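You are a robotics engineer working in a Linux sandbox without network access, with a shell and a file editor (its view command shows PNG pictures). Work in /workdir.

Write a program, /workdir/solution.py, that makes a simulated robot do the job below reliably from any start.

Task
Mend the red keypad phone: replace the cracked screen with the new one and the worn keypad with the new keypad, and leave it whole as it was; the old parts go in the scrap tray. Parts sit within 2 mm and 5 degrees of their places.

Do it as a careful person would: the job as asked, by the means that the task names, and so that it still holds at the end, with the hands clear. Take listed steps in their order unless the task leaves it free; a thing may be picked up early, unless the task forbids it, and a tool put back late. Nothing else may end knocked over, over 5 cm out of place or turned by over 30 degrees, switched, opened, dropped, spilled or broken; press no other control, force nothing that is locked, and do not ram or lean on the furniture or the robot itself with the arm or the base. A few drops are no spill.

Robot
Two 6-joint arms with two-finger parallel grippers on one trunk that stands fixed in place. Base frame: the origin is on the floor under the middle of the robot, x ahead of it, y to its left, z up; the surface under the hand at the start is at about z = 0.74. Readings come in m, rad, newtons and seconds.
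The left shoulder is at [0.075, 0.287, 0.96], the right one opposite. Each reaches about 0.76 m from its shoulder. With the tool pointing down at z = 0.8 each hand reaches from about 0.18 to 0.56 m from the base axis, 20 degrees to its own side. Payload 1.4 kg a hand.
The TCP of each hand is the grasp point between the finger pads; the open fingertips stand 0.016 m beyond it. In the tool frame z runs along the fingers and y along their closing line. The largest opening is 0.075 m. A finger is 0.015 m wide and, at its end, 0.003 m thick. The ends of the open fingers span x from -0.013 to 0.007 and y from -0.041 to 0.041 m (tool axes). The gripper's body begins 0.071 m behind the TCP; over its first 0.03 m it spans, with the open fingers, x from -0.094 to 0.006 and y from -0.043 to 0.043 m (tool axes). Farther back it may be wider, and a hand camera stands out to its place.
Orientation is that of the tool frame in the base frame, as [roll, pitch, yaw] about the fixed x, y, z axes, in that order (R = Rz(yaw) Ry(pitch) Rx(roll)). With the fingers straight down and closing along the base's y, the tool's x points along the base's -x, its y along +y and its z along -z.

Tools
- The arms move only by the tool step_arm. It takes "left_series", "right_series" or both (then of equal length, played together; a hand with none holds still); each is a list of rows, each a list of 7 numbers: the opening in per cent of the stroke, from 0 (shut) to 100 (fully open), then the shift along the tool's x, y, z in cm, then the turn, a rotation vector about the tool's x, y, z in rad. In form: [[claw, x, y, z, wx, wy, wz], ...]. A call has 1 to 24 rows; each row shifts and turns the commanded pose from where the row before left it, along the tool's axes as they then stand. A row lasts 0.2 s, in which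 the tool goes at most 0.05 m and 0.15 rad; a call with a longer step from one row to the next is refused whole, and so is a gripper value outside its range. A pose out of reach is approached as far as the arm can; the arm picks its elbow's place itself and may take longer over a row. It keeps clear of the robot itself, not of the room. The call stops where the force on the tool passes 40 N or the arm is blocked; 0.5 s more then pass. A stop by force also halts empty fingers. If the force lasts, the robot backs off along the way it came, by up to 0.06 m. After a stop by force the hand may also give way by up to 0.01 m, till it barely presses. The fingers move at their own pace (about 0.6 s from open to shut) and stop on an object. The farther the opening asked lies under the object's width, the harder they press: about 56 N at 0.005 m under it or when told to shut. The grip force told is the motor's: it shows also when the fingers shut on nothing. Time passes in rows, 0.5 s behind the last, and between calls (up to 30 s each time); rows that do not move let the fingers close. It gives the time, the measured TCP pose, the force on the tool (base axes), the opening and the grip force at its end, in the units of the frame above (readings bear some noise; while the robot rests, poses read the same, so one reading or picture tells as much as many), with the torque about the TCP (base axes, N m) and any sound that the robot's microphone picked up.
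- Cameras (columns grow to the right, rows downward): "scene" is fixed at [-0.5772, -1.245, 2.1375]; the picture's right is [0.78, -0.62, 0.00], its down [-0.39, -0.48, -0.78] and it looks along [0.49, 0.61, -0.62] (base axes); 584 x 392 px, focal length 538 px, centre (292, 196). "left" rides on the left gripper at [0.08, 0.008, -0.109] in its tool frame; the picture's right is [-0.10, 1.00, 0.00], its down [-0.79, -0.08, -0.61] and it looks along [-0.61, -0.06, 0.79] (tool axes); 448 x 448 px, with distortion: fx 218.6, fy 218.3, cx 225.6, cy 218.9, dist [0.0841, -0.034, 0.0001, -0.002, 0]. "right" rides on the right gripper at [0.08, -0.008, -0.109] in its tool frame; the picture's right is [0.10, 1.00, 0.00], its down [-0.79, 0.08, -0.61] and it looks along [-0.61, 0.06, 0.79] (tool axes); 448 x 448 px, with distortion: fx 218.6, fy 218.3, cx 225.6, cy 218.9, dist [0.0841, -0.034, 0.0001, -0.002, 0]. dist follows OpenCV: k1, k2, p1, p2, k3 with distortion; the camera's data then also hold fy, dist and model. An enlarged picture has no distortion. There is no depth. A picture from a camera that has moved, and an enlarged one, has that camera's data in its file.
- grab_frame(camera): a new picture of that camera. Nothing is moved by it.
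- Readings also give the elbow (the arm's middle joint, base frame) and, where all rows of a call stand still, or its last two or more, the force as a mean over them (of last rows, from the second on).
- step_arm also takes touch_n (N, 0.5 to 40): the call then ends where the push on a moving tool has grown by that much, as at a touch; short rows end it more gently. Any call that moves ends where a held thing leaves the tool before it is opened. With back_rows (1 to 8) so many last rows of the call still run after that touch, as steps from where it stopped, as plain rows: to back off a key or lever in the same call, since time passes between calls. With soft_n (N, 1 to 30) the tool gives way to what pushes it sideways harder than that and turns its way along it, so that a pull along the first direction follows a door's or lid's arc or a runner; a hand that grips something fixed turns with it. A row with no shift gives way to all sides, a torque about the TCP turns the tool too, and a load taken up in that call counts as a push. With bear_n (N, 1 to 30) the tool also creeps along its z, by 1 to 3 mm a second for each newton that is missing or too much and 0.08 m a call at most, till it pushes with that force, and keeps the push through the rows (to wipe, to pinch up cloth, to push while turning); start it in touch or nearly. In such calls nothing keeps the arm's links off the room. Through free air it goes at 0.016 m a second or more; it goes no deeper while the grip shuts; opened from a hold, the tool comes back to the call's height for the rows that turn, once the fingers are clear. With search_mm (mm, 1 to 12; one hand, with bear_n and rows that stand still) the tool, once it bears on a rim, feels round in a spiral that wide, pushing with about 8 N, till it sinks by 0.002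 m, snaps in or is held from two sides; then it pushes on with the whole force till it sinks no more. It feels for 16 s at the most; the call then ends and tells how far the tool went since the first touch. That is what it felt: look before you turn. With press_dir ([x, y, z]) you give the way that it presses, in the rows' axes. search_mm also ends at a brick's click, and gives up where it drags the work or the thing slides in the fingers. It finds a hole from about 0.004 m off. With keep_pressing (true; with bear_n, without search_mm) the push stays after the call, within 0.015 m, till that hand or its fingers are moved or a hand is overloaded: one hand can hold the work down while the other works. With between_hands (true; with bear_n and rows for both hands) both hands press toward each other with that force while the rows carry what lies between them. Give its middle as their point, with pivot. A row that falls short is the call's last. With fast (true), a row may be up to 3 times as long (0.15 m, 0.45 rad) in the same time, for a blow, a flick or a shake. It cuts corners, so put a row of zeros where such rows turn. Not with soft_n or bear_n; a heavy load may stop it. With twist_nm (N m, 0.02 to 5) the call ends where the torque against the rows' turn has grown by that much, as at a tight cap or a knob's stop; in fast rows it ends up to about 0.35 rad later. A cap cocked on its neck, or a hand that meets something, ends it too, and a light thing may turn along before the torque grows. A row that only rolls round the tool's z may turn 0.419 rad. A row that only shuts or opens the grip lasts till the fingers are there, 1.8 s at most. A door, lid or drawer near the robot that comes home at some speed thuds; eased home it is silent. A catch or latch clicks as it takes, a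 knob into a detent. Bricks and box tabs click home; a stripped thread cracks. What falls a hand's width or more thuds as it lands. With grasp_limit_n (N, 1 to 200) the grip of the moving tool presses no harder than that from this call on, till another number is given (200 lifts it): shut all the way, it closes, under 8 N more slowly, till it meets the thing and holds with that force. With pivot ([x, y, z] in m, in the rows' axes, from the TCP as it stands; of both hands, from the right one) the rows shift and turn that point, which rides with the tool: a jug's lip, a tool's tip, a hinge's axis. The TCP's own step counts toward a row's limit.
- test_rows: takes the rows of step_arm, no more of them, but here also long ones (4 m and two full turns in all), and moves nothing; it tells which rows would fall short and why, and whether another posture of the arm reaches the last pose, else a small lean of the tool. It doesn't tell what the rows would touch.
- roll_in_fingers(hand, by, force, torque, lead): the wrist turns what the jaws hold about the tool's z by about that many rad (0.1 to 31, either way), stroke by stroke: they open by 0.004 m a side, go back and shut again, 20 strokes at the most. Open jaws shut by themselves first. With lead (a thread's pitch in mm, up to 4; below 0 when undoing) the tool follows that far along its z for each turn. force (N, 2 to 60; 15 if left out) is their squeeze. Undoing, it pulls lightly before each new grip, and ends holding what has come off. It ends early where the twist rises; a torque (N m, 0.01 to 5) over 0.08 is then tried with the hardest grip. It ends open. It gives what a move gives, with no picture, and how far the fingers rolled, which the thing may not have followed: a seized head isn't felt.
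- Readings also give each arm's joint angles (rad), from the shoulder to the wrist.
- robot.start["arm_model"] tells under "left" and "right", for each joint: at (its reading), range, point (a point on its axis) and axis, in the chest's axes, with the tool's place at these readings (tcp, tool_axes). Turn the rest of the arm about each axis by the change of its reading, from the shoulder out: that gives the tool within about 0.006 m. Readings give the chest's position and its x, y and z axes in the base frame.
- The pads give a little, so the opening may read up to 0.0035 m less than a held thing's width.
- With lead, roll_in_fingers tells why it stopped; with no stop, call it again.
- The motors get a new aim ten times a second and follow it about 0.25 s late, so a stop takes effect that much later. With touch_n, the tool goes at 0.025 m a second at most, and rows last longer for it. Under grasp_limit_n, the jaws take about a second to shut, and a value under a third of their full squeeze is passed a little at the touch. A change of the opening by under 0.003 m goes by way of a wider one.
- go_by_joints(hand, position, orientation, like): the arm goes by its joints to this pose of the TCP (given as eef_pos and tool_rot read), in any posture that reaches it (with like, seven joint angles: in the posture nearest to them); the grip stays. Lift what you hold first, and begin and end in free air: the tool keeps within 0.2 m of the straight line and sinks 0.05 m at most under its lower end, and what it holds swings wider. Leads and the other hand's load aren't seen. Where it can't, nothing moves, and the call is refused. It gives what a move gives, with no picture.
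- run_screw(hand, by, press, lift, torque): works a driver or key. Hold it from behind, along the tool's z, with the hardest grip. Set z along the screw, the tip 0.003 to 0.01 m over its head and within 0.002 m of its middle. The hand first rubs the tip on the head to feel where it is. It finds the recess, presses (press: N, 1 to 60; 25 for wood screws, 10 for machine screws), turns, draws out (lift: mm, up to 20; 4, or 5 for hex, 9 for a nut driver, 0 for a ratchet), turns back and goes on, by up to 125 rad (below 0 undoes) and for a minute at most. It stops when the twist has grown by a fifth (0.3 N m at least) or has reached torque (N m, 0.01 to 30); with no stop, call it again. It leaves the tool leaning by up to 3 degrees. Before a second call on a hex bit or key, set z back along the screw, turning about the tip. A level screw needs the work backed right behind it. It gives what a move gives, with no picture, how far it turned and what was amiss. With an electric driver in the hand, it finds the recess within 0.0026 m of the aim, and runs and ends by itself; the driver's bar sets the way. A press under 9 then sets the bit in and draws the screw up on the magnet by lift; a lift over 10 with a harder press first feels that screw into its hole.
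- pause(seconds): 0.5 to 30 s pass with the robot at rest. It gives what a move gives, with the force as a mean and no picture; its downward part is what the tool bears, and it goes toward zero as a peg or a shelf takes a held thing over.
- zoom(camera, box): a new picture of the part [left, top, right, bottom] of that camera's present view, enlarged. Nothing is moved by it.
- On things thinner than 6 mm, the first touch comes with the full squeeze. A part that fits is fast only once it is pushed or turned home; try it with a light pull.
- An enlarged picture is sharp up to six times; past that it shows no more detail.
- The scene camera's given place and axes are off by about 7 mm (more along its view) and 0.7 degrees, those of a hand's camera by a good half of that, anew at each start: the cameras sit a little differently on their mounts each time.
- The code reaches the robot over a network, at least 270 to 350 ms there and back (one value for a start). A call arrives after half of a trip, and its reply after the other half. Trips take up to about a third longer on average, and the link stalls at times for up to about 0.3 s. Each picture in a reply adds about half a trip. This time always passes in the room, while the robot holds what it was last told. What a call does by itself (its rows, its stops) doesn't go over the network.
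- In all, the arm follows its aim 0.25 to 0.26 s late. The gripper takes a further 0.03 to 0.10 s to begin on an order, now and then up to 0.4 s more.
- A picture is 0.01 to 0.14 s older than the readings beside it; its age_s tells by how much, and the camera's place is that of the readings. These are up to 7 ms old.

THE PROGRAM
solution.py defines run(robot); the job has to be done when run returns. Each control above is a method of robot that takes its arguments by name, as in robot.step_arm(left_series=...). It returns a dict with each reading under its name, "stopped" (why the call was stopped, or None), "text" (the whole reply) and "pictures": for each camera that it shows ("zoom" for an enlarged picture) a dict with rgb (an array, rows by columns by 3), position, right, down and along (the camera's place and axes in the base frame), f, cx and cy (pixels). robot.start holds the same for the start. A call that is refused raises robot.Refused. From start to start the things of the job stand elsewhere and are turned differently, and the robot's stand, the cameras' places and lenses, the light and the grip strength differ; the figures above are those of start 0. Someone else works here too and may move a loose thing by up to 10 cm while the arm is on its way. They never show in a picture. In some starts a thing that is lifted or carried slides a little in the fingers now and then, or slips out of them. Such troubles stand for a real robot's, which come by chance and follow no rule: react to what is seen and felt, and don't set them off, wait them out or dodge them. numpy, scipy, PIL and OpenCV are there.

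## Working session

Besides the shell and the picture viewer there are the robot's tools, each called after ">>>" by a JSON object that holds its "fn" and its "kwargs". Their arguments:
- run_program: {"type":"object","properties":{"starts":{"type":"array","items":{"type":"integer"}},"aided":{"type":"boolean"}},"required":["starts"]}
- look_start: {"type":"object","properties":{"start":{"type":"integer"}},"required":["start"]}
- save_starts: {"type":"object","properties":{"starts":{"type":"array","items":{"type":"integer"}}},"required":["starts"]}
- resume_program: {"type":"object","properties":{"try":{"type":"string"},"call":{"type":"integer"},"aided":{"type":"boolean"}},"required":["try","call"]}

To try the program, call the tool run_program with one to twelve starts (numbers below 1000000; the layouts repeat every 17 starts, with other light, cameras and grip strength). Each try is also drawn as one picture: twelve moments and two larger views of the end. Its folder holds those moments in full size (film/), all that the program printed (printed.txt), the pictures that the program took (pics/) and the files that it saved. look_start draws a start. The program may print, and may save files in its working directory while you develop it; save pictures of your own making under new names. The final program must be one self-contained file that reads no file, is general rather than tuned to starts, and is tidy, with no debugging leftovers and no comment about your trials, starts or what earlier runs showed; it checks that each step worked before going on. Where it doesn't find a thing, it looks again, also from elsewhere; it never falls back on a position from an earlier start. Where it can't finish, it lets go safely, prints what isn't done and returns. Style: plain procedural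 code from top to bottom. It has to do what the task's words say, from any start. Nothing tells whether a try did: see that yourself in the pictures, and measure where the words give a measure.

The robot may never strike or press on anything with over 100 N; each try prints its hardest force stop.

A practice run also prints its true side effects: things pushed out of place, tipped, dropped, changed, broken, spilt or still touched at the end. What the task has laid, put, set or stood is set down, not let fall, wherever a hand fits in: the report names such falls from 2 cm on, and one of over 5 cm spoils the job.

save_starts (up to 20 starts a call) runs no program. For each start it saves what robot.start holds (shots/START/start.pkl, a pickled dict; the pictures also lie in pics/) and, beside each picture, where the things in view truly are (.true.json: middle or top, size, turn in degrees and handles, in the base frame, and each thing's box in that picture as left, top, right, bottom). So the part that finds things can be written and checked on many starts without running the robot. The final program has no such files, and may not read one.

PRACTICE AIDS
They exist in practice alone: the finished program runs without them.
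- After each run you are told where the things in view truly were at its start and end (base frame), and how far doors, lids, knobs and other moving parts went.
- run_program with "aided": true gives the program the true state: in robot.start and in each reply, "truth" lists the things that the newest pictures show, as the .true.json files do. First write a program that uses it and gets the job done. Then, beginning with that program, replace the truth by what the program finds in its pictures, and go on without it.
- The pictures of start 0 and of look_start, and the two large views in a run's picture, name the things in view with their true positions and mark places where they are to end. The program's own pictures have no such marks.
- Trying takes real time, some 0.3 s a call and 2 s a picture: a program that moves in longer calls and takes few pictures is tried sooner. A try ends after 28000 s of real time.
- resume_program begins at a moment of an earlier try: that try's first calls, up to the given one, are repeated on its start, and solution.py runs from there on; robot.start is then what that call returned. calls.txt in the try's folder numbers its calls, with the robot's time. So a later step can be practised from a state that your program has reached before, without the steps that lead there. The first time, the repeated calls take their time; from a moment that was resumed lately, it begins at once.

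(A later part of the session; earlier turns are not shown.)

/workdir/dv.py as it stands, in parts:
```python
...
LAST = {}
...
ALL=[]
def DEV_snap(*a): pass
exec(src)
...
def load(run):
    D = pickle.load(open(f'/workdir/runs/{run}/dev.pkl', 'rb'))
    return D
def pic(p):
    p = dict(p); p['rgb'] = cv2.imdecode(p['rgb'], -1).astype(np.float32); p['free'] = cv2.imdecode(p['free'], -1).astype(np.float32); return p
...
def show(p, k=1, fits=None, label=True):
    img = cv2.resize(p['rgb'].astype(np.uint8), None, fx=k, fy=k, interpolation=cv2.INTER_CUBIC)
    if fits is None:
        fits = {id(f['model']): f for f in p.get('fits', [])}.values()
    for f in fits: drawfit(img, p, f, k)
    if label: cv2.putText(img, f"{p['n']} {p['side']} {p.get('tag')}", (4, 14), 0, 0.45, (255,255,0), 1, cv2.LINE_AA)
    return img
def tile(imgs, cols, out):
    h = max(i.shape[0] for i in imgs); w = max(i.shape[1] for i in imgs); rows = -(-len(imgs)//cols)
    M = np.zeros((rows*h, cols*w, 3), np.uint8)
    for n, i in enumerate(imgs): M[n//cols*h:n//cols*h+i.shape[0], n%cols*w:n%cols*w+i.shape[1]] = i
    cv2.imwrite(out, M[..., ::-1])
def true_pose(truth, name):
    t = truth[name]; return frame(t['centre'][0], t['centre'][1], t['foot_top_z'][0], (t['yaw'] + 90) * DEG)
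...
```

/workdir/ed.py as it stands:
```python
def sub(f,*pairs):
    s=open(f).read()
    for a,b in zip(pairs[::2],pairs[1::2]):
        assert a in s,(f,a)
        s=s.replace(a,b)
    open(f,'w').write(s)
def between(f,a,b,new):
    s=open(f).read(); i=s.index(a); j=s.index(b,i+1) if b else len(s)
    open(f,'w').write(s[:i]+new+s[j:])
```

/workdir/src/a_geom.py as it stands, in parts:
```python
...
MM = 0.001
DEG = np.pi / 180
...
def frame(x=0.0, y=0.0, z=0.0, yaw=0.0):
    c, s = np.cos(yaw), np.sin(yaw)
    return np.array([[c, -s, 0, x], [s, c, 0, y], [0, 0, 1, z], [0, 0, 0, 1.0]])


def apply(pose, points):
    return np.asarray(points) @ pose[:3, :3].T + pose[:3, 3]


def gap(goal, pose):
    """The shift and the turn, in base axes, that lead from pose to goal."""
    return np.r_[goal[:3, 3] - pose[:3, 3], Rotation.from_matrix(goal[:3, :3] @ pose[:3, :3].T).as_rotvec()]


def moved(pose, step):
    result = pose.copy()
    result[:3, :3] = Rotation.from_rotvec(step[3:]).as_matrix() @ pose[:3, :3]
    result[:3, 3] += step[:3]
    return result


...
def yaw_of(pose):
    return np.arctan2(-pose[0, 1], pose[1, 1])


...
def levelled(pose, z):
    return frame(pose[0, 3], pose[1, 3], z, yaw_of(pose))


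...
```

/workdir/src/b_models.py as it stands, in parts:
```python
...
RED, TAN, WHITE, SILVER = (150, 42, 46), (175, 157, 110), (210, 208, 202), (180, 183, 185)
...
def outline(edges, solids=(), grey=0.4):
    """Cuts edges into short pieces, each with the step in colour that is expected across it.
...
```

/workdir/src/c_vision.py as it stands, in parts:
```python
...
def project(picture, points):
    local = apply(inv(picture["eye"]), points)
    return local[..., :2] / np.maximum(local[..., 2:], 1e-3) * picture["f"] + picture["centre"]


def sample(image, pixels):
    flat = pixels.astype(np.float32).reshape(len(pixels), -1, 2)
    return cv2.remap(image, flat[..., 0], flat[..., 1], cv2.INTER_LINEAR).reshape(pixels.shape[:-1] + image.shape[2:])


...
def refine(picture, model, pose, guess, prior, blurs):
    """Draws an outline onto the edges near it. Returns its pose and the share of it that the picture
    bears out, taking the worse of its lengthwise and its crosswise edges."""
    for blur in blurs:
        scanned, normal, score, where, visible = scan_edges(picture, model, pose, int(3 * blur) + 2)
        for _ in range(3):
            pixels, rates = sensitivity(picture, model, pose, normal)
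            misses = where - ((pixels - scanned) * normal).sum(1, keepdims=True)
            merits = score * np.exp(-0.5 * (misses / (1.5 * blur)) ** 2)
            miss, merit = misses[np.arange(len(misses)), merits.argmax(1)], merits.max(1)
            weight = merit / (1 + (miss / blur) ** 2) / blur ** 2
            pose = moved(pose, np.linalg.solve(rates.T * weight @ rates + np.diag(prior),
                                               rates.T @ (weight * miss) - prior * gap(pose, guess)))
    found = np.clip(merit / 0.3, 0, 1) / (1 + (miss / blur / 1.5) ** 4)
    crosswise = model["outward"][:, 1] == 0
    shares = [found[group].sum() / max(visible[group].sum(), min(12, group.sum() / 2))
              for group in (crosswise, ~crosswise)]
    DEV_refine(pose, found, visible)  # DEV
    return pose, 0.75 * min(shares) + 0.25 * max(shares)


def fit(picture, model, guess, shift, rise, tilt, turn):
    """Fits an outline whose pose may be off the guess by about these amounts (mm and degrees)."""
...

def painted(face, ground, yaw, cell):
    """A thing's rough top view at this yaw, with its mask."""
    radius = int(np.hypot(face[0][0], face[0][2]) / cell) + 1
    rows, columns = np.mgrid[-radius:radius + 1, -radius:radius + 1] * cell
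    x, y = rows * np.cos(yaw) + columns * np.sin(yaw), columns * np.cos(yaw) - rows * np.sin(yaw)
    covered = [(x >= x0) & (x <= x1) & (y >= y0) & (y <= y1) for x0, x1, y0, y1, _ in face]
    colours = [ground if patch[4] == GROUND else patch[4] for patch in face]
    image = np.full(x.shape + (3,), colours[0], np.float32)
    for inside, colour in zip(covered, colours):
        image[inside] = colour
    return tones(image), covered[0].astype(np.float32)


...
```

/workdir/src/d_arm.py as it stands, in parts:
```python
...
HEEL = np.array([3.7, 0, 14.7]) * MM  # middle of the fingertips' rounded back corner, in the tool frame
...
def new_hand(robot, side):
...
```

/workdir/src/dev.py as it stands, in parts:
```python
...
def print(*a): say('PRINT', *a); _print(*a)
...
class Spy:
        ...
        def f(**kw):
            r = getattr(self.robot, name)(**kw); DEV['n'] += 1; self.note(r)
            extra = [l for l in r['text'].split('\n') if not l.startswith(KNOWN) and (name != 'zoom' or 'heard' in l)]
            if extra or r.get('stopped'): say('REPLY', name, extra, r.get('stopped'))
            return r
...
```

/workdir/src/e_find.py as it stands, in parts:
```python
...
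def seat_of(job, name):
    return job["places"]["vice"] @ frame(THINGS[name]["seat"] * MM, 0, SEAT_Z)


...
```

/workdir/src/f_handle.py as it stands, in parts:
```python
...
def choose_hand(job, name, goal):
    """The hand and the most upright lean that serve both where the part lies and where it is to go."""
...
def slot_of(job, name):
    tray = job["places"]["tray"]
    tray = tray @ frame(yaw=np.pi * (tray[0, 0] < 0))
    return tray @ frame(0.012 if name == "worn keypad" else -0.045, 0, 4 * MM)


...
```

```bash
cd /workdir && sed -n 1,123p runs/011_start13/log.txt | cut -c1-150
```

```text
[6 12s] look_around vice right [420.  -1. 740.] 0.225 [-61.6 -25.9   7.7  48.9 -32.8  20.4]
[8 16s] look_around vice right [358.4 -26.9 740. ] 0.12 [  0.2  -1.3   4.5  24.1 -52.8  14. ]
[11 26s] look_around vice left [353.8 -30.4 740. ] 0.12 [  3.8 -27.7   6.2 -28.  -57.4   5.1]
[11 26s] choose cover left 10.0
[13 29s] phone 0.85 [ -1.6  -1.9  -0.7 -10.7   3.1  -7.6]
[14 29s] sight cover 1.0 [  0.    0.1  -0.1   3.5 -10.5   0.5]
[16 33s] sight cover 1.0 [ 0.1 -0.7  0.  -1.5  4.2 -2.4]
[18 36s] sight cover 0.99 [-0.1  0.1  0.3  0.9 -1.5  1.8]
[18 36s]    miss [-0.4 -0.7 -1.   1.7  0.3  0.4]
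[20 39s] sight cover 0.99 [ 0.1  0.  -0.  -0.4 -0.9  0.9]
[20 39s]    miss [-0.1 -0.6 -0.9  0.9 -0.2 -1.9]
[22 42s] sight cover 0.99 [ 0.1  0.1  0.1 -0.7 -0.1 -0.5]
[22 42s]    miss [ 0.1 -0.4 -0.8  0.4 -0.4 -3.8]
[24 44s] sight cover 1.0 [-0.1 -0.2 -0.3  1.2  0.1  1.2]
[24 44s]    miss [ 0.3 -0.3 -0.6  1.3 -0.4 -3. ]
[26 47s] sight cover 0.99 [ 0.   0.   0.1 -1.   0.3 -0.8]
[26 47s]    miss [ 0.6 -0.2 -0.5  0.1 -0.4 -3.6]
[29 52s] REPLY step_arm ['heard: pop'] None
[30 52s] held cover 1.01 [ 0.   0.1  0.1 -0.4  1.6  1.1]
[30 52s] picked cover 0.0468
[36 67s] sight cover 0.99 [  0.9   0.5  -0.1  12.5 -21.2  -1.4]
[38 72s] look_around tray left [400.  249.6 740. ] 0.21500000000000002 [ -54.8   53.8    1.8   49.7    5.4 -267. ]
[38 72s] choose worn keypad left 10.0
[40 77s] phone 0.98 [0.1 0.8 0.2 0.8 2.5 0.3]
[41 77s] sight worn keypad 0.97 [-0.3  0.   0.6  9.1  8.7  2.5]
[43 81s] sight worn keypad 0.98 [ 1.9  1.   0.1 -0.2 -2.8  3.6]
[45 84s] sight worn keypad 0.96 [ 0.   0.  -0.3 -1.9  0.3 -1.3]
[45 84s]    miss [ 0.8 -0.3 -1.3 -3.5 -0.5 -1.2]
[47 86s] sight worn keypad 0.94 [-0.1  0.  -0.2 -1.3  0.7  0.2]
[47 86s]    miss [ 0.8 -0.5  0.1 -3.2  0.6 -1.9]
[51 92s] held worn keypad 0.97 [-0.   0.4  0.1  0.3 -2.  -0.9]
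[51 92s] picked worn keypad 0.0348
[53 98s] sight tray 0.93 [ 1.1  0.8 -5.7 31.  -8.7 -9.2]
[58 109s] sight worn keypad 0.89 [ 1.2  2.8  1.8  9.6 -9.6  6.7]
[58 109s] choose cracked screen left 10.0
[60 115s] phone 0.91 [ 1.   0.1  0.1  4.5 -2.8  0.1]
[61 115s] sight cracked screen 1.0 [-0.4  0.1  0.6  2.3  6.3  0.2]
[63 118s] sight cracked screen 1.0 [ 0.6  0.2 -0.3 -4.7 -0.2  2.5]
[65 121s] sight cracked screen 0.95 [ 0.6  0.6 -0.3  0.7 -2.2  2. ]
[65 121s]    miss [ 1.8 -0.1 -2.1  2.9 -5.1  1. ]
[67 124s] sight cracked screen 0.98 [ 0.2  0.1  0.3  2.7 -2.2 -0.7]
[67 124s]    miss [ 0.2  0.6  1.   8.   4.2 -0.1]
[69 126s] sight cracked screen 0.99 [-0.1  0.  -0.   1.5 -1.5 -2.3]
[69 126s]    miss [0.3 0.2 1.1 6.5 3.4 4.8]
[71 129s] sight cracked screen 0.96 [ 0.3 -0.  -0.1 -1.1 -0.4  3.8]
[71 129s]    miss [0.4 0.2 1.3 7.3 2.4 2.1]
[73 131s] sight cracked screen 0.94 [-0.1  0.3  0.2  0.9 -0.1 -1.2]
[73 131s]    miss [ 0.4 -0.2  1.2  6.   1.5  9.3]
[75 134s] sight cracked screen 0.96 [ 0.1  0.3  0.2 -0.2  1.5 -0.6]
[75 134s]    miss [ 0.  -0.1  1.3  6.1  3.6  8.2]
[77 136s] sight cracked screen 0.96 [-0.4 -0.3  0.1 -0.5  0.3  0.1]
[77 136s]    miss [ 0.2 -0.2  1.3  5.3  2.6  2.9]
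[79 139s] sight cracked screen 0.98 [ 0.1  0.1 -0.2  1.4 -1.   0.6]
[79 139s]    miss [ 0.5 -0.5  1.1  4.6  0.9  3.2]
[81 141s] sight cracked screen 0.99 [-0.   0.2 -0.2 -1.7  2.5  0.7]
[81 141s]    miss [ 0.   0.1  0.7  5.8  2.1 -4.2]
[83 144s] sight cracked screen 0.95 [ 0.3 -0.1 -0.   1.  -2.3 -1. ]
[83 144s]    miss [-0.1  0.2  0.5  6.8  1.1 -3.2]
[87 150s] held cracked screen 1.0 [-0.3 -0.2  0.2 -0.7  2.4 -0.9]
[87 150s] picked cracked screen 0.0348
[89 156s] sight tray 0.91 [-0.8  0.6 -0.2 -3.5  3.8  0.1]
[94 166s] sight cracked screen 1.0 [ 2.3  7.5  1.5  3.9 -4.  -2.1]
[97 173s] look_around new screen right [ 430.  -250.4  750. ] 0.151 [-19.9 -24.8  -1.6 -47.5   3.1 182.8]
[97 173s] choose new screen right 10.0
[99 178s] sight new screen 0.99 [ -1.6   3.1   0.2 -20.9   4.1   0.2]
[101 181s] sight new screen 0.98 [ 0.   2.9  0.1 -2.  -0.4  1.1]
[103 184s] sight new screen 0.94 [-0.2  0.9  0.2 -0.2  0.1  1.9]
[103 184s]    miss [ 0.2  0.6 -1.1 -3.  -0.5  2.4]
[105 187s] sight new screen 0.94 [-0.1  0.7  0.   3.5  0.6  0.4]
[105 187s]    miss [ 0.8  0.6 -0.1 -3.  -3.3  1.9]
[109 192s] held new screen 0.95 [-0.  -0.5  0.3 -5.8 -1.2  1. ]
[109 192s] picked new screen 0.035
[111 198s] held new screen 0.73 [ 0.3  0.  -0.3  0.2 -1.6  0.3]
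[111 198s] phone 0.84 [ -0.   -0.7  -2.1 -18.    0.9   4.3]
[113 202s] held new screen 0.66 [ 0.1  0.1 -0.1  4.6 -0.7  1.8]
[113 202s] phone 0.86 [ 0.3  0.2  0.   0.8 -1.5  0.4]
[113 202s]    miss [ 0.4  0.1 -1.8 -6.9 -2.7 -1. ]
[115 205s] held new screen 0.66 [ 0.3  0.1 -0.3 -1.1 -2.8 -0.3]
[115 205s] phone 0.8 [-0.  -0.2 -0.  -0.3 -0.  -0.2]
[115 205s]    miss [ 0.1 -0.2 -1.5 -6.1  0.  -1. ]
[117 208s] held new screen 0.66 [-0.2 -0.1  0.2  0.8  2.6  0.4]
[117 208s] phone 0.87 [-0.1 -0.1  0.   0.1  0.6  1.1]
[117 208s]    miss [ 0.2 -0.4 -1.7 -7.  -1.7 -1.9]
[119 211s] held new screen 0.66 [-0.   0.   0.1 -0.6  0.1 -0.3]
[119 211s] phone 0.83 [-0.1  0.1  0.2  1.2  0.2  0.9]
[119 211s]    miss [-0.7  0.3 -1.7  0.2  2.9 -0.7]
[121 214s] held new screen 0.69 [-0.2 -0.1  0.2 -0.6  1.4 -0.5]
[121 214s] phone 0.87 [ 0.   0.7  0.   2.9  0.  -1.7]
[121 214s]    miss [ 0.7  1.1  1.8  5.3 -6.2 -0.4]
[123 217s] held new screen 0.66 [ 0.3  0.  -0.3  1.4 -1.3  1.1]
[123 217s] phone 0.77 [ 0.5  0.1  1.1 -1.4  0.2 -0.8]
[123 217s]    miss [-0.3 -0.   0.5 -3.7 -0.7  5.2]
[124 217s] held new screen 0.66 [-0.1 -0.   0.1 -0.2  1.1 -0.2]
[124 217s] phone 0.83 [-0.  -0.1 -0.1  0.4 -0.  -0.1]
[125 217s] >>> hover off [ 0.2  0.1  3.   3.1  1.8 -5.3]
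[126 223s]    send right 8 heel [374.1 -30.1 771.5] lag [  3.4   6.6   7.6 -17.9  -7.    8.1] F [0.2, -0.4, 1.0] op 0.035 25.8
[127 223s] held new screen 0.75 [-0.1 -0.1  0.2 -3.3 -0.8 -2.5]
[127 223s] phone 0.87 [-0.8  0.1 -1.   1.3  0.6  1.4]
[128 223s] >>> down off [-0.3 -0.2  0.6 -4.   4.2 -7.7]
[129 225s]    send right 3 heel [374.6 -29.8 772. ] lag [  2.6  20.   16.1 -14.2  -5.    6.5] F [1.0, 0.1, 2.2] op 0.035 25.9
[130 225s] held new screen 0.69 [ 0.2  0.1 -0.3  2.1 -1.7  2. ]
[130 225s] phone 0.89 [-0.4  0.3 -0.4  1.1  1.1 -0.1]
[131 225s] >>> press 3 off [ 0.   0.1  0.2 -3.   1.8 -6.1]
[132 228s]    send right 3 heel [374.7 -29.9 770.9] lag [ 1.6 42.4 27.2 -3.7 -1.9  6.2] F [1.7, -0.4, 7.5] op 0.035 26.1
[133 228s] held new screen 0.62 [-0.  -0.2  0.  -5.9  0.6 -6.3]
[133 228s] phone 0.9 [-0.7 -0.  -0.8 -2.1  1.7  0.8]
[134 228s] >>> press 8 off [  0.4   0.1  -0.4  -6.6   0.3 -12.2]
[135 235s]    send right 21 heel [376.2 -30.2 772.7] lag [ 3.5 14.9 10.6 -9.6 -6.2  6.2] F [-0.9, -1.2, 2.9] op 0.035 25.8
[136 235s] held new screen 0.69 [-0.   0.1  0.   6.7 -0.4  6.5]
[136 235s] phone 0.84 [ 0.9 -0.2  0.9  1.  -1.7 -1.6]
[137 235s] >>> wiggle 0.04 off [ 0.4  0.1 -0.3  0.3 -0.4 -6.3]
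[138 242s]    send right 21 heel [375.7 -29.8 771.9] lag [ 3.4 14.8 10.9 -8.1 -5.9 11.2] F [-1.2, -1.6, 3.0] op 0.035 26.2
[139 242s] held new screen 0.87 [-0.  -0.   0.  -2.4 -0.4 -3.8]
[139 242s] phone 0.87 [-0.   0.1  0.1 -0.4 -0.7 -0.1]
[140 242s] >>> wiggle 0.07 off [ 0.7  0.2 -0.3 -1.4 -1.3 -4.9]
[141 244s]    send right 1 heel [375.7 -29.8 772.1] lag [  3.3   6.1   4.9 -10.2  -7.2  11.4] F [0.4, -1.9, 2.2] op 0.035 26.1
[142 246s]    send right 2 heel [375.8 -29.7 772.2] lag [ 3.5  6.2  4.9 -9.8 -6.5 11.5] F [1.3, 1.1, 1.6] op 0.045 0.0
[143 248s]    send right 9 heel [375.1 -30.8 800.5] lag [  4.3 -28.   -9.    6.5  -7.2  10. ] F [0.9, -0.5, -1.8] op 0.045 0.0
[144 248s] phone 0.83 [ 0.8 -0.2  1.1  0.5 -0.1 -0.9]
[144 248s] >>> final new screen 0.9996198415047266 [ 1.2 -0.   1.1  4.2  0.9 -2.5] [26.  0. 29.  0.  0.  0.]
[147 254s] look_around new keypad right [ 380.  -250.4  750. ] 0.1545 [-50.8 -42.4 -12.6 -89.2  24.4 174.7]
[147 254s] choose new keypad right 10.0
[149 259s] sight new keypad 0.96 [ -7.2   4.5  11.6  41.6 -28.4  10.2]
```

```bash
cd /workdir && cat > /tmp/e.py <<'E'
from ed import *
sub('src/c_vision.py', '''def painted(face''', '''def legend_outline(picture, pose):
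    """An outline of the legends on a keypad's keys, as this picture shows them. Over the phone they are
    a surer guide than the keypad's white rim, which lies against a white sheet there."""
    spots = np.moveaxis(np.mgrid[-21:21:0.1, -16.5:16.5:0.1, 8.3:9][..., 0], 0, -1)
    light = sample(picture["rgb"], project(picture, apply(pose, spots * MM))).mean(2)
    light = cv2.GaussianBlur(light, (0, 0), 2) / cv2.GaussianBlur(light, (0, 0), 25)
    slopes = np.dstack([*np.gradient(light), 0 * light])
    steep = norm(slopes, axis=2)
    peaks = (steep == cv2.dilate(steep, np.ones((13, 13), np.uint8))) & (steep > 0.5 * np.quantile(steep, 0.99))
    edges = []
    for spot, outward in zip(spots[peaks], slopes[peaks] / steep[peaks, None]):
        half = 0.3 * np.cross(outward, (0, 0, 1))
        edges.append((spot - half, spot + half, outward, (90, 90, 90), WHITE, 0))
    return outline(edges, grey=1.0)


def painted(face''', '''crosswise = model["outward"][:, 1] == 0''', '''crosswise = abs(model["outward"][:, 1]) < abs(model["outward"][:, 0])''')
E
python3 /tmp/e.py 2>&1 || PYTHONPATH=/workdir python3 /tmp/e.py
cat > t20.py <<'E'
from dv import *
import time
np.set_printoptions(precision=1, suppress=True, linewidth=200)
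D=load(sys.argv[1]); n0=int(sys.argv[2])
ps=[p for p in D['pics'] if p['n']>=n0 and 'new keypad' in p['tag']]
p=pic(ps[0]); f=p['fits'][-1]; p['eye']=f['eye']; p['solids']=[]
model=legend_outline(p,f['pose']); print(len(model['at']))
rel=inv(f['eye'])@f['pose']; imgs=[]
for q in ps[:16]:
    q=pic(q); q['solids']=[]; guess=q['eye']@rel; t=time.time()
    pose,share=fit(q,model,guess,3,3,5,3)
    out=[]
    rng=np.random.default_rng(1)
    for k in range(4):
        g=moved(guess,rng.uniform(-1,1,6)*[8e-3,2e-3,2e-3,.02,.07,.03]); p2,s2=fit(q,model,g,10,5,6,4); out.append((round(s2,2),round(norm(gap(p2,pose)[:3])*1e3,1)))
    pose,share=fit(q,model,pose,2,2,4,2)
    print(q['n'],round(share,2),gap(pose,guess)*1e3,out,round(time.time()-t,2)); imgs.append(show(q,1.2,[dict(LAST)]))
tile(imgs[:3]+imgs[-3:],3,'o.png')
E
python3 t20.py 011_start13 155; grep -n "picked new keypad" -B4 runs/011_start12/log.txt
```

```text
153
155 1.0 [ 0.   0.  -0.   0.2 -0.1  0.2] [(np.float64(1.0), np.float64(0.0)), (np.float64(1.0), np.float64(0.0)), (np.float64(1.0), np.float64(0.0)), (np.float64(1.0), np.float64(0.0))] 0.6
159 0.99 [ 0.2 -0.5  0.   2.4  0.4  0.7] [(np.float64(0.99), np.float64(0.0)), (np.float64(0.99), np.float64(0.0)), (np.float64(0.99), np.float64(0.0)), (np.float64(0.99), np.float64(0.0))] 0.54
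161 0.96 [ 0.1 -0.5 -0.   2.6 -2.6  0.1] [(np.float64(0.96), np.float64(0.0)), (np.float64(0.96), np.float64(0.0)), (np.float64(0.96), np.float64(0.0)), (np.float64(0.96), np.float64(0.0))] 0.5
163 0.92 [ 0.2 -0.5 -0.1  3.5 -3.9 -0.1] [(np.float64(0.93), np.float64(0.1)), (np.float64(0.92), np.float64(0.0)), (np.float64(0.91), np.float64(0.0)), (np.float64(0.93), np.float64(0.1))] 0.5
165 0.92 [ 0.1 -0.5 -0.   1.3 -4.2 -0.4] [(np.float64(0.93), np.float64(0.1)), (np.float64(0.93), np.float64(0.0)), (np.float64(0.92), np.float64(0.0)), (np.float64(0.92), np.float64(0.1))] 0.5
167 0.93 [ 0.1 -0.5 -0.   3.  -4.5 -0.3] [(np.float64(0.92), np.float64(0.0)), (np.float64(0.91), np.float64(0.0)), (np.float64(0.92), np.float64(0.0)), (np.float64(0.92), np.float64(0.0))] 0.51
169 0.91 [ 0.1 -0.5 -0.   2.3 -6.4 -0.2] [(np.float64(0.91), np.float64(0.0)), (np.float64(0.91), np.float64(0.0)), (np.float64(0.91), np.float64(0.0)), (np.float64(0.91), np.float64(0.0))] 0.52
171 0.93 [  0.2  -0.5  -0.   -0.8 -14.7  -1.7] [(np.float64(0.95), np.float64(0.1)), (np.float64(0.92), np.float64(0.0)), (np.float64(0.93), np.float64(0.0)), (np.float64(0.92), np.float64(0.0))] 0.48
173 0.95 [  0.3  -0.5   0.   -4.4 -37.1  -4.2] [(np.float64(0.94), np.float64(0.1)), (np.float64(0.94), np.float64(0.0)), (np.float64(0.95), np.float64(0.0)), (np.float64(0.94), np.float64(0.1))] 0.5
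175 0.92 [  0.3  -0.5  -0.   -4.1 -39.6  -4.6] [(np.float64(0.92), np.float64(0.0)), (np.float64(0.91), np.float64(0.0)), (np.float64(0.92), np.float64(0.0)), (np.float64(0.91), np.float64(0.0))] 0.57
177 0.99 [  0.3  -0.5   0.2  -2.6 -60.1  -6.8] [(np.float64(0.99), np.float64(0.0)), (np.float64(0.99), np.float64(0.1)), (np.float64(0.99), np.float64(0.0)), (np.float64(0.99), np.float64(0.1))] 0.63
179 0.94 [  0.4  -0.5   0.2  -1.7 -71.6  -7.5] [(np.float64(0.94), np.float64(0.0)), (np.float64(0.95), np.float64(0.0)), (np.float64(0.94), np.float64(0.0)), (np.float64(0.95), np.float64(0.1))] 0.67
181 0.96 [  0.4  -0.5   0.3  -4.4 -83.1  -8.2] [(np.float64(0.96), np.float64(0.0)), (np.float64(0.94), np.float64(0.0)), (np.float64(0.95), np.float64(0.0)), (np.float64(0.95), np.float64(0.0))] 0.69
183 0.96 [   0.6   -0.5    1.1    0.8 -172.1  -12.8] [(np.float64(0.96), np.float64(0.1)), (np.float64(0.98), np.float64(0.1)), (np.float64(0.96), np.float64(0.0)), (np.float64(0.96), np.float64(0.0))] 0.59
186 0.97 [   0.6   -0.5    1.1    1.3 -173.2  -12.6] [(np.float64(0.97), np.float64(0.0)), (np.float64(0.97), np.float64(0.0)), (np.float64(0.96), np.float64(0.0)), (np.float64(0.95), np.float64(0.0))] 0.48
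189 0.97 [   0.7   -0.5    1.1    2.2 -173.8  -12.9] [(np.float64(0.96), np.float64(0.1)), (np.float64(0.96), np.float64(0.0)), (np.float64(0.49), np.float64(2.6)), (np.float64(0.5), np.float64(2.3))] 0.44
122-[156 275s]    miss [ 2.4 -0.9 -0.2 -3.3 -7.6  0.1]
123-[158 277s] sight new keypad 0.91 [ 0.4  0.2  0.2  1.  -2.9  0.3]
124-[158 277s]    miss [ 1.3 -0.4 -0.  -2.2 -3.4 -0.2]
125-[162 283s] held new keypad 0.82 [ -8.1   2.5  -0.2 -14.5   3.   -0.3]
126:[162 283s] picked new keypad 0.035
```

```bash
cd /workdir && python3 dv.py 011_start13 3 1.1 38 53 58 89 94 144 && cat > t21.py <<'E'
from dv import *
np.set_printoptions(precision=1, suppress=True, linewidth=200)
for run in sys.argv[1:]:
  D=load(run)
  for s in D['sends']:
    if 52<=s['n']<=57 or 88<=s['n']<=93: print(s['n'], apply(s['tool'],HEEL)*1e3, (s['aim']-s['angles'])*1e3, s['F'])
import pickle
st=pickle.load(open('shots/0/start.pkl','rb')); print(np.round(st['arm_model']['left']['range'],2).tolist())
E
python3 t21.py 011_start13; cat runs/011_start13/calls.txt | sed -n 50,58p | cut -c1-150
```

```text
52 [299.  315.8 784.9] [ -7.8 -10.2   1.6  12.4 -13.5 -12.6] [1.3, -0.2, -2.5]
54 [353.5 300.4 774.3] [  3.    7.5   6.  -15.9  13.4   6.1] [0.9, 0.2, 0.9]
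55 [350.8 302.1 744.2] [ -5.1  20.9   2.2 -32.1  10.1 -11.2] [-1.6, 0.6, 5.9]
56 [355.6 301.4 744.4] [ -5.1  21.    2.3 -13.5  10.4 -11.6] [-0.5, 0.4, 1.7]
57 [355.1 302.4 773.7] [ -2.4 -18.1 -10.8   9.1  10.1 -10.2] [0.9, 0.1, -1.9]
88 [299.9 316.9 783.5] [ -7.9  -6.7  -1.7   7.3 -14.3 -14.8] [3.2, -0.9, -1.0]
90 [300.1 316.5 773.7] [ 0.8 13.2 -2.  -9.6 10.5  3.2] [-2.1, 1.4, 1.5]
91 [296.  317.8 742.2] [ -5.9  22.5  -1.6 -33.3   9.4 -11.3] [-1.9, -0.1, 5.5]
92 [297.  317.8 742.3] [ -7.   22.5  -1.7 -29.4   7.  -12. ] [-0.6, -0.3, 4.9]
93 [297.2 318.8 772.3] [ -2.   -7.9 -18.2  13.8   8.4  -9.5] [0.1, -1.0, -1.6]
[[-2.58, 3.02], [-1.54, 2.06], [0.0, 0.0], [0.03, 3.05], [-1.54, 1.54], [0.03, 3.11], [-2.06, 2.06]]
50 92.2 s step_arm
51 92.5 s zoom
52 98.5 s step_arm
53 98.8 s zoom
54 102.4 s step_arm
55 105.3 s step_arm
56 106.7 s step_arm
57 109.4 s step_arm
58 109.7 s zoom
```

View /workdir/o.png

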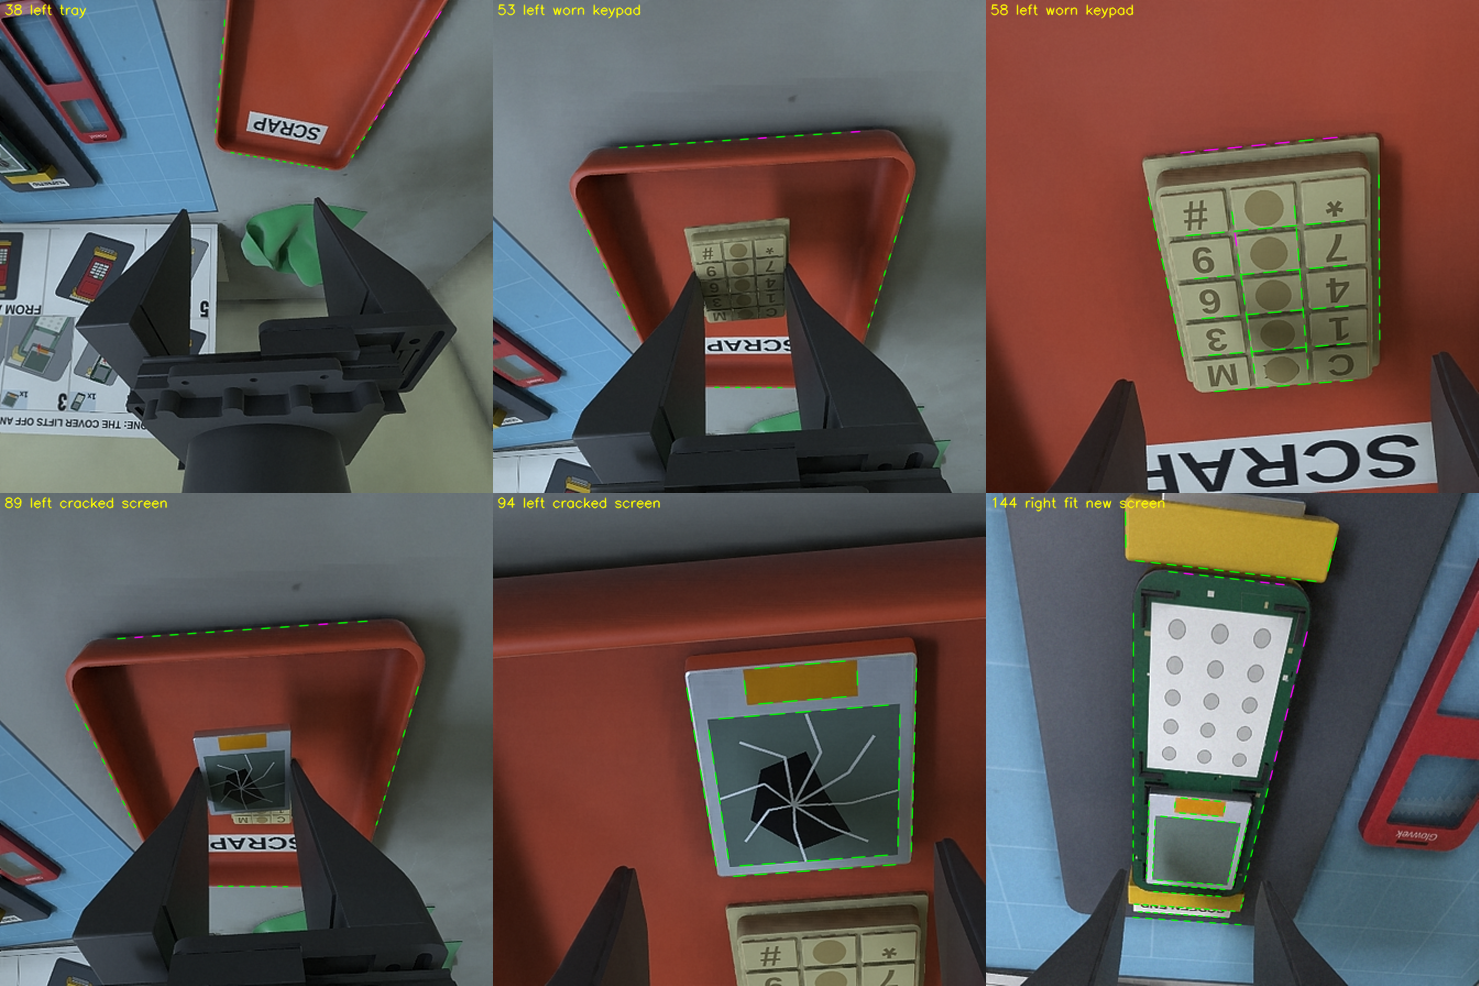

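```bash
cd /workdir && ls shots/0 shots/0/pics; cat > t22.py <<'E'
from dv import *
import json, types
def say(*a): pass
def truths(s):
    T={}
    for f in glob.glob(f'shots/{s}/**/*.true.json',recursive=True):
        d=json.load(open(f)); d=d if isinstance(d,list) else d.get('things',d)
        for t in d: T[t['name']]=t
    return T
if __name__=='__main__':
  for s in range(17):
    st=pickle.load(open(f'shots/{s}/start.pkl','rb')); T=truths(s); rb=types.SimpleNamespace(start=st)
    job={'hands':[new_hand(rb,'left'),new_hand(rb,'right')],'places':{'vice':levelled(true_pose(T,'keypad phone body'),.74),'tray':true_pose(T,'scrap tray'),'new screen':true_pose(T,'new screen'),'new keypad':true_pose(T,'new keypad')}}
    for n in ('cover','worn keypad','cracked screen'): job['places'][n]=seat_of(job,n)
    out=[]
    for n,g in [('cover',job['places']['vice']@frame(-.01,.103)),('worn keypad',slot_of(job,'worn keypad')),('cracked screen',slot_of(job,'cracked screen')),('new screen',seat_of(job,'new screen')),('new keypad',seat_of(job,'new keypad'))]:
        try: h,l=choose_hand(job,n,g); out.append(f"{h['side'][0]}{l/DEG:.0f}")
        except RuntimeError: out.append('--')
    P=lambda n:f"({job['places'][n][0,3]*1e3:.0f},{job['places'][n][1,3]*1e3:.0f},{yaw_of(job['places'][n])/DEG:.0f})"
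    print(s,*out,P('vice'),P('tray'),P('new screen'),P('new keypad'))
E
python3 t22.py
```

```text
shots/0:
pics
start.pkl

shots/0/pics:
000_left.json
000_left.png
000_left.true.json
000_right.json
000_right.png
000_right.true.json
000_scene.json
000_scene.png
000_scene.true.jsonTraceback (most recent call last):
  File "/workdir/t22.py", line 17, in <module>
    try: h,l=choose_hand(job,n,g); out.append(f"{h['side'][0]}{l/DEG:.0f}")
             ~~~~~~~~~~~^^^^^^^^^
  File "<string>", line 784, in choose_hand
NameError: name 'say' is not defined
```

View /workdir/start0/pics/000_scene.png

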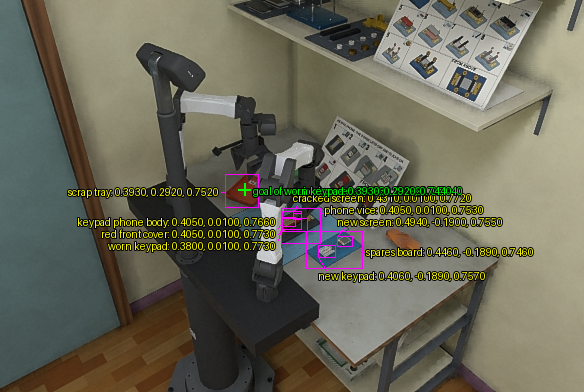

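```bash
cd /workdir && sed -i 's/^def DEV_snap(\*a): pass/def DEV_snap(*a): pass\ndef say(*a): pass/' dv.py && python3 t22.py
```

```text
0 l10 l10 l10 r10 r10 (405,10,0) (393,292,23) (494,-190,0) (406,-189,0)
1 l15 l10 l20 r10 r10 (455,-40,0) (448,254,9) (537,-276,-12) (451,-258,-12)
2 l10 l10 l10 r15 r10 (455,10,0) (457,285,9) (462,-196,31) (386,-242,31)
3 l10 l10 l10 r10 r10 (355,60,0) (342,339,18) (436,-145,13) (350,-165,13)
4 l10 l10 l10 r10 r10 (355,10,0) (355,328,-24) (390,-216,-16) (306,-192,-16)
5 l10 l10 l10 r10 r10 (355,-40,0) (360,250,-20) (344,-306,-34) (271,-257,-34)
6 l10 l10 l10 r10 r10 (355,10,0) (346,322,-16) (402,-228,-16) (318,-203,-16)
7 l15 l10 l20 r10 r10 (455,-40,0) (454,240,-8) (443,-276,14) (358,-298,14)
8 l10 l10 l15 r35 r25 (505,60,0) (498,365,21) (563,-121,-7) (476,-110,-7)
9 l10 l10 l10 r25 l10 (405,110,0) (398,364,-3) (491,-116,-33) (417,-69,-33)
10 r10 l10 l10 r10 r10 (355,-90,0) (355,190,30) (422,-287,-26) (343,-249,-26)
11 l10 l10 l10 r35 r25 (455,110,0) (441,424,0) (492,-89,31) (417,-133,31)
12 l10 l10 l10 l15 l10 (455,110,0) (458,386,-1) (438,-82,-16) (354,-58,-16)
13 l10 l10 l10 r10 r10 (355,-40,0) (341,273,-17) (407,-269,10) (320,-284,10)
14 l10 l10 l10 r10 r10 (355,-40,0) (358,230,5) (346,-266,30) (270,-311,30)
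15 l10 l10 l10 r10 r10 (355,-40,0) (356,276,-30) (360,-285,-8) (273,-273,-8)
16 l10 l10 l10 r15 r10 (455,10,0) (450,314,-4) (521,-201,29) (445,-244,29)
```

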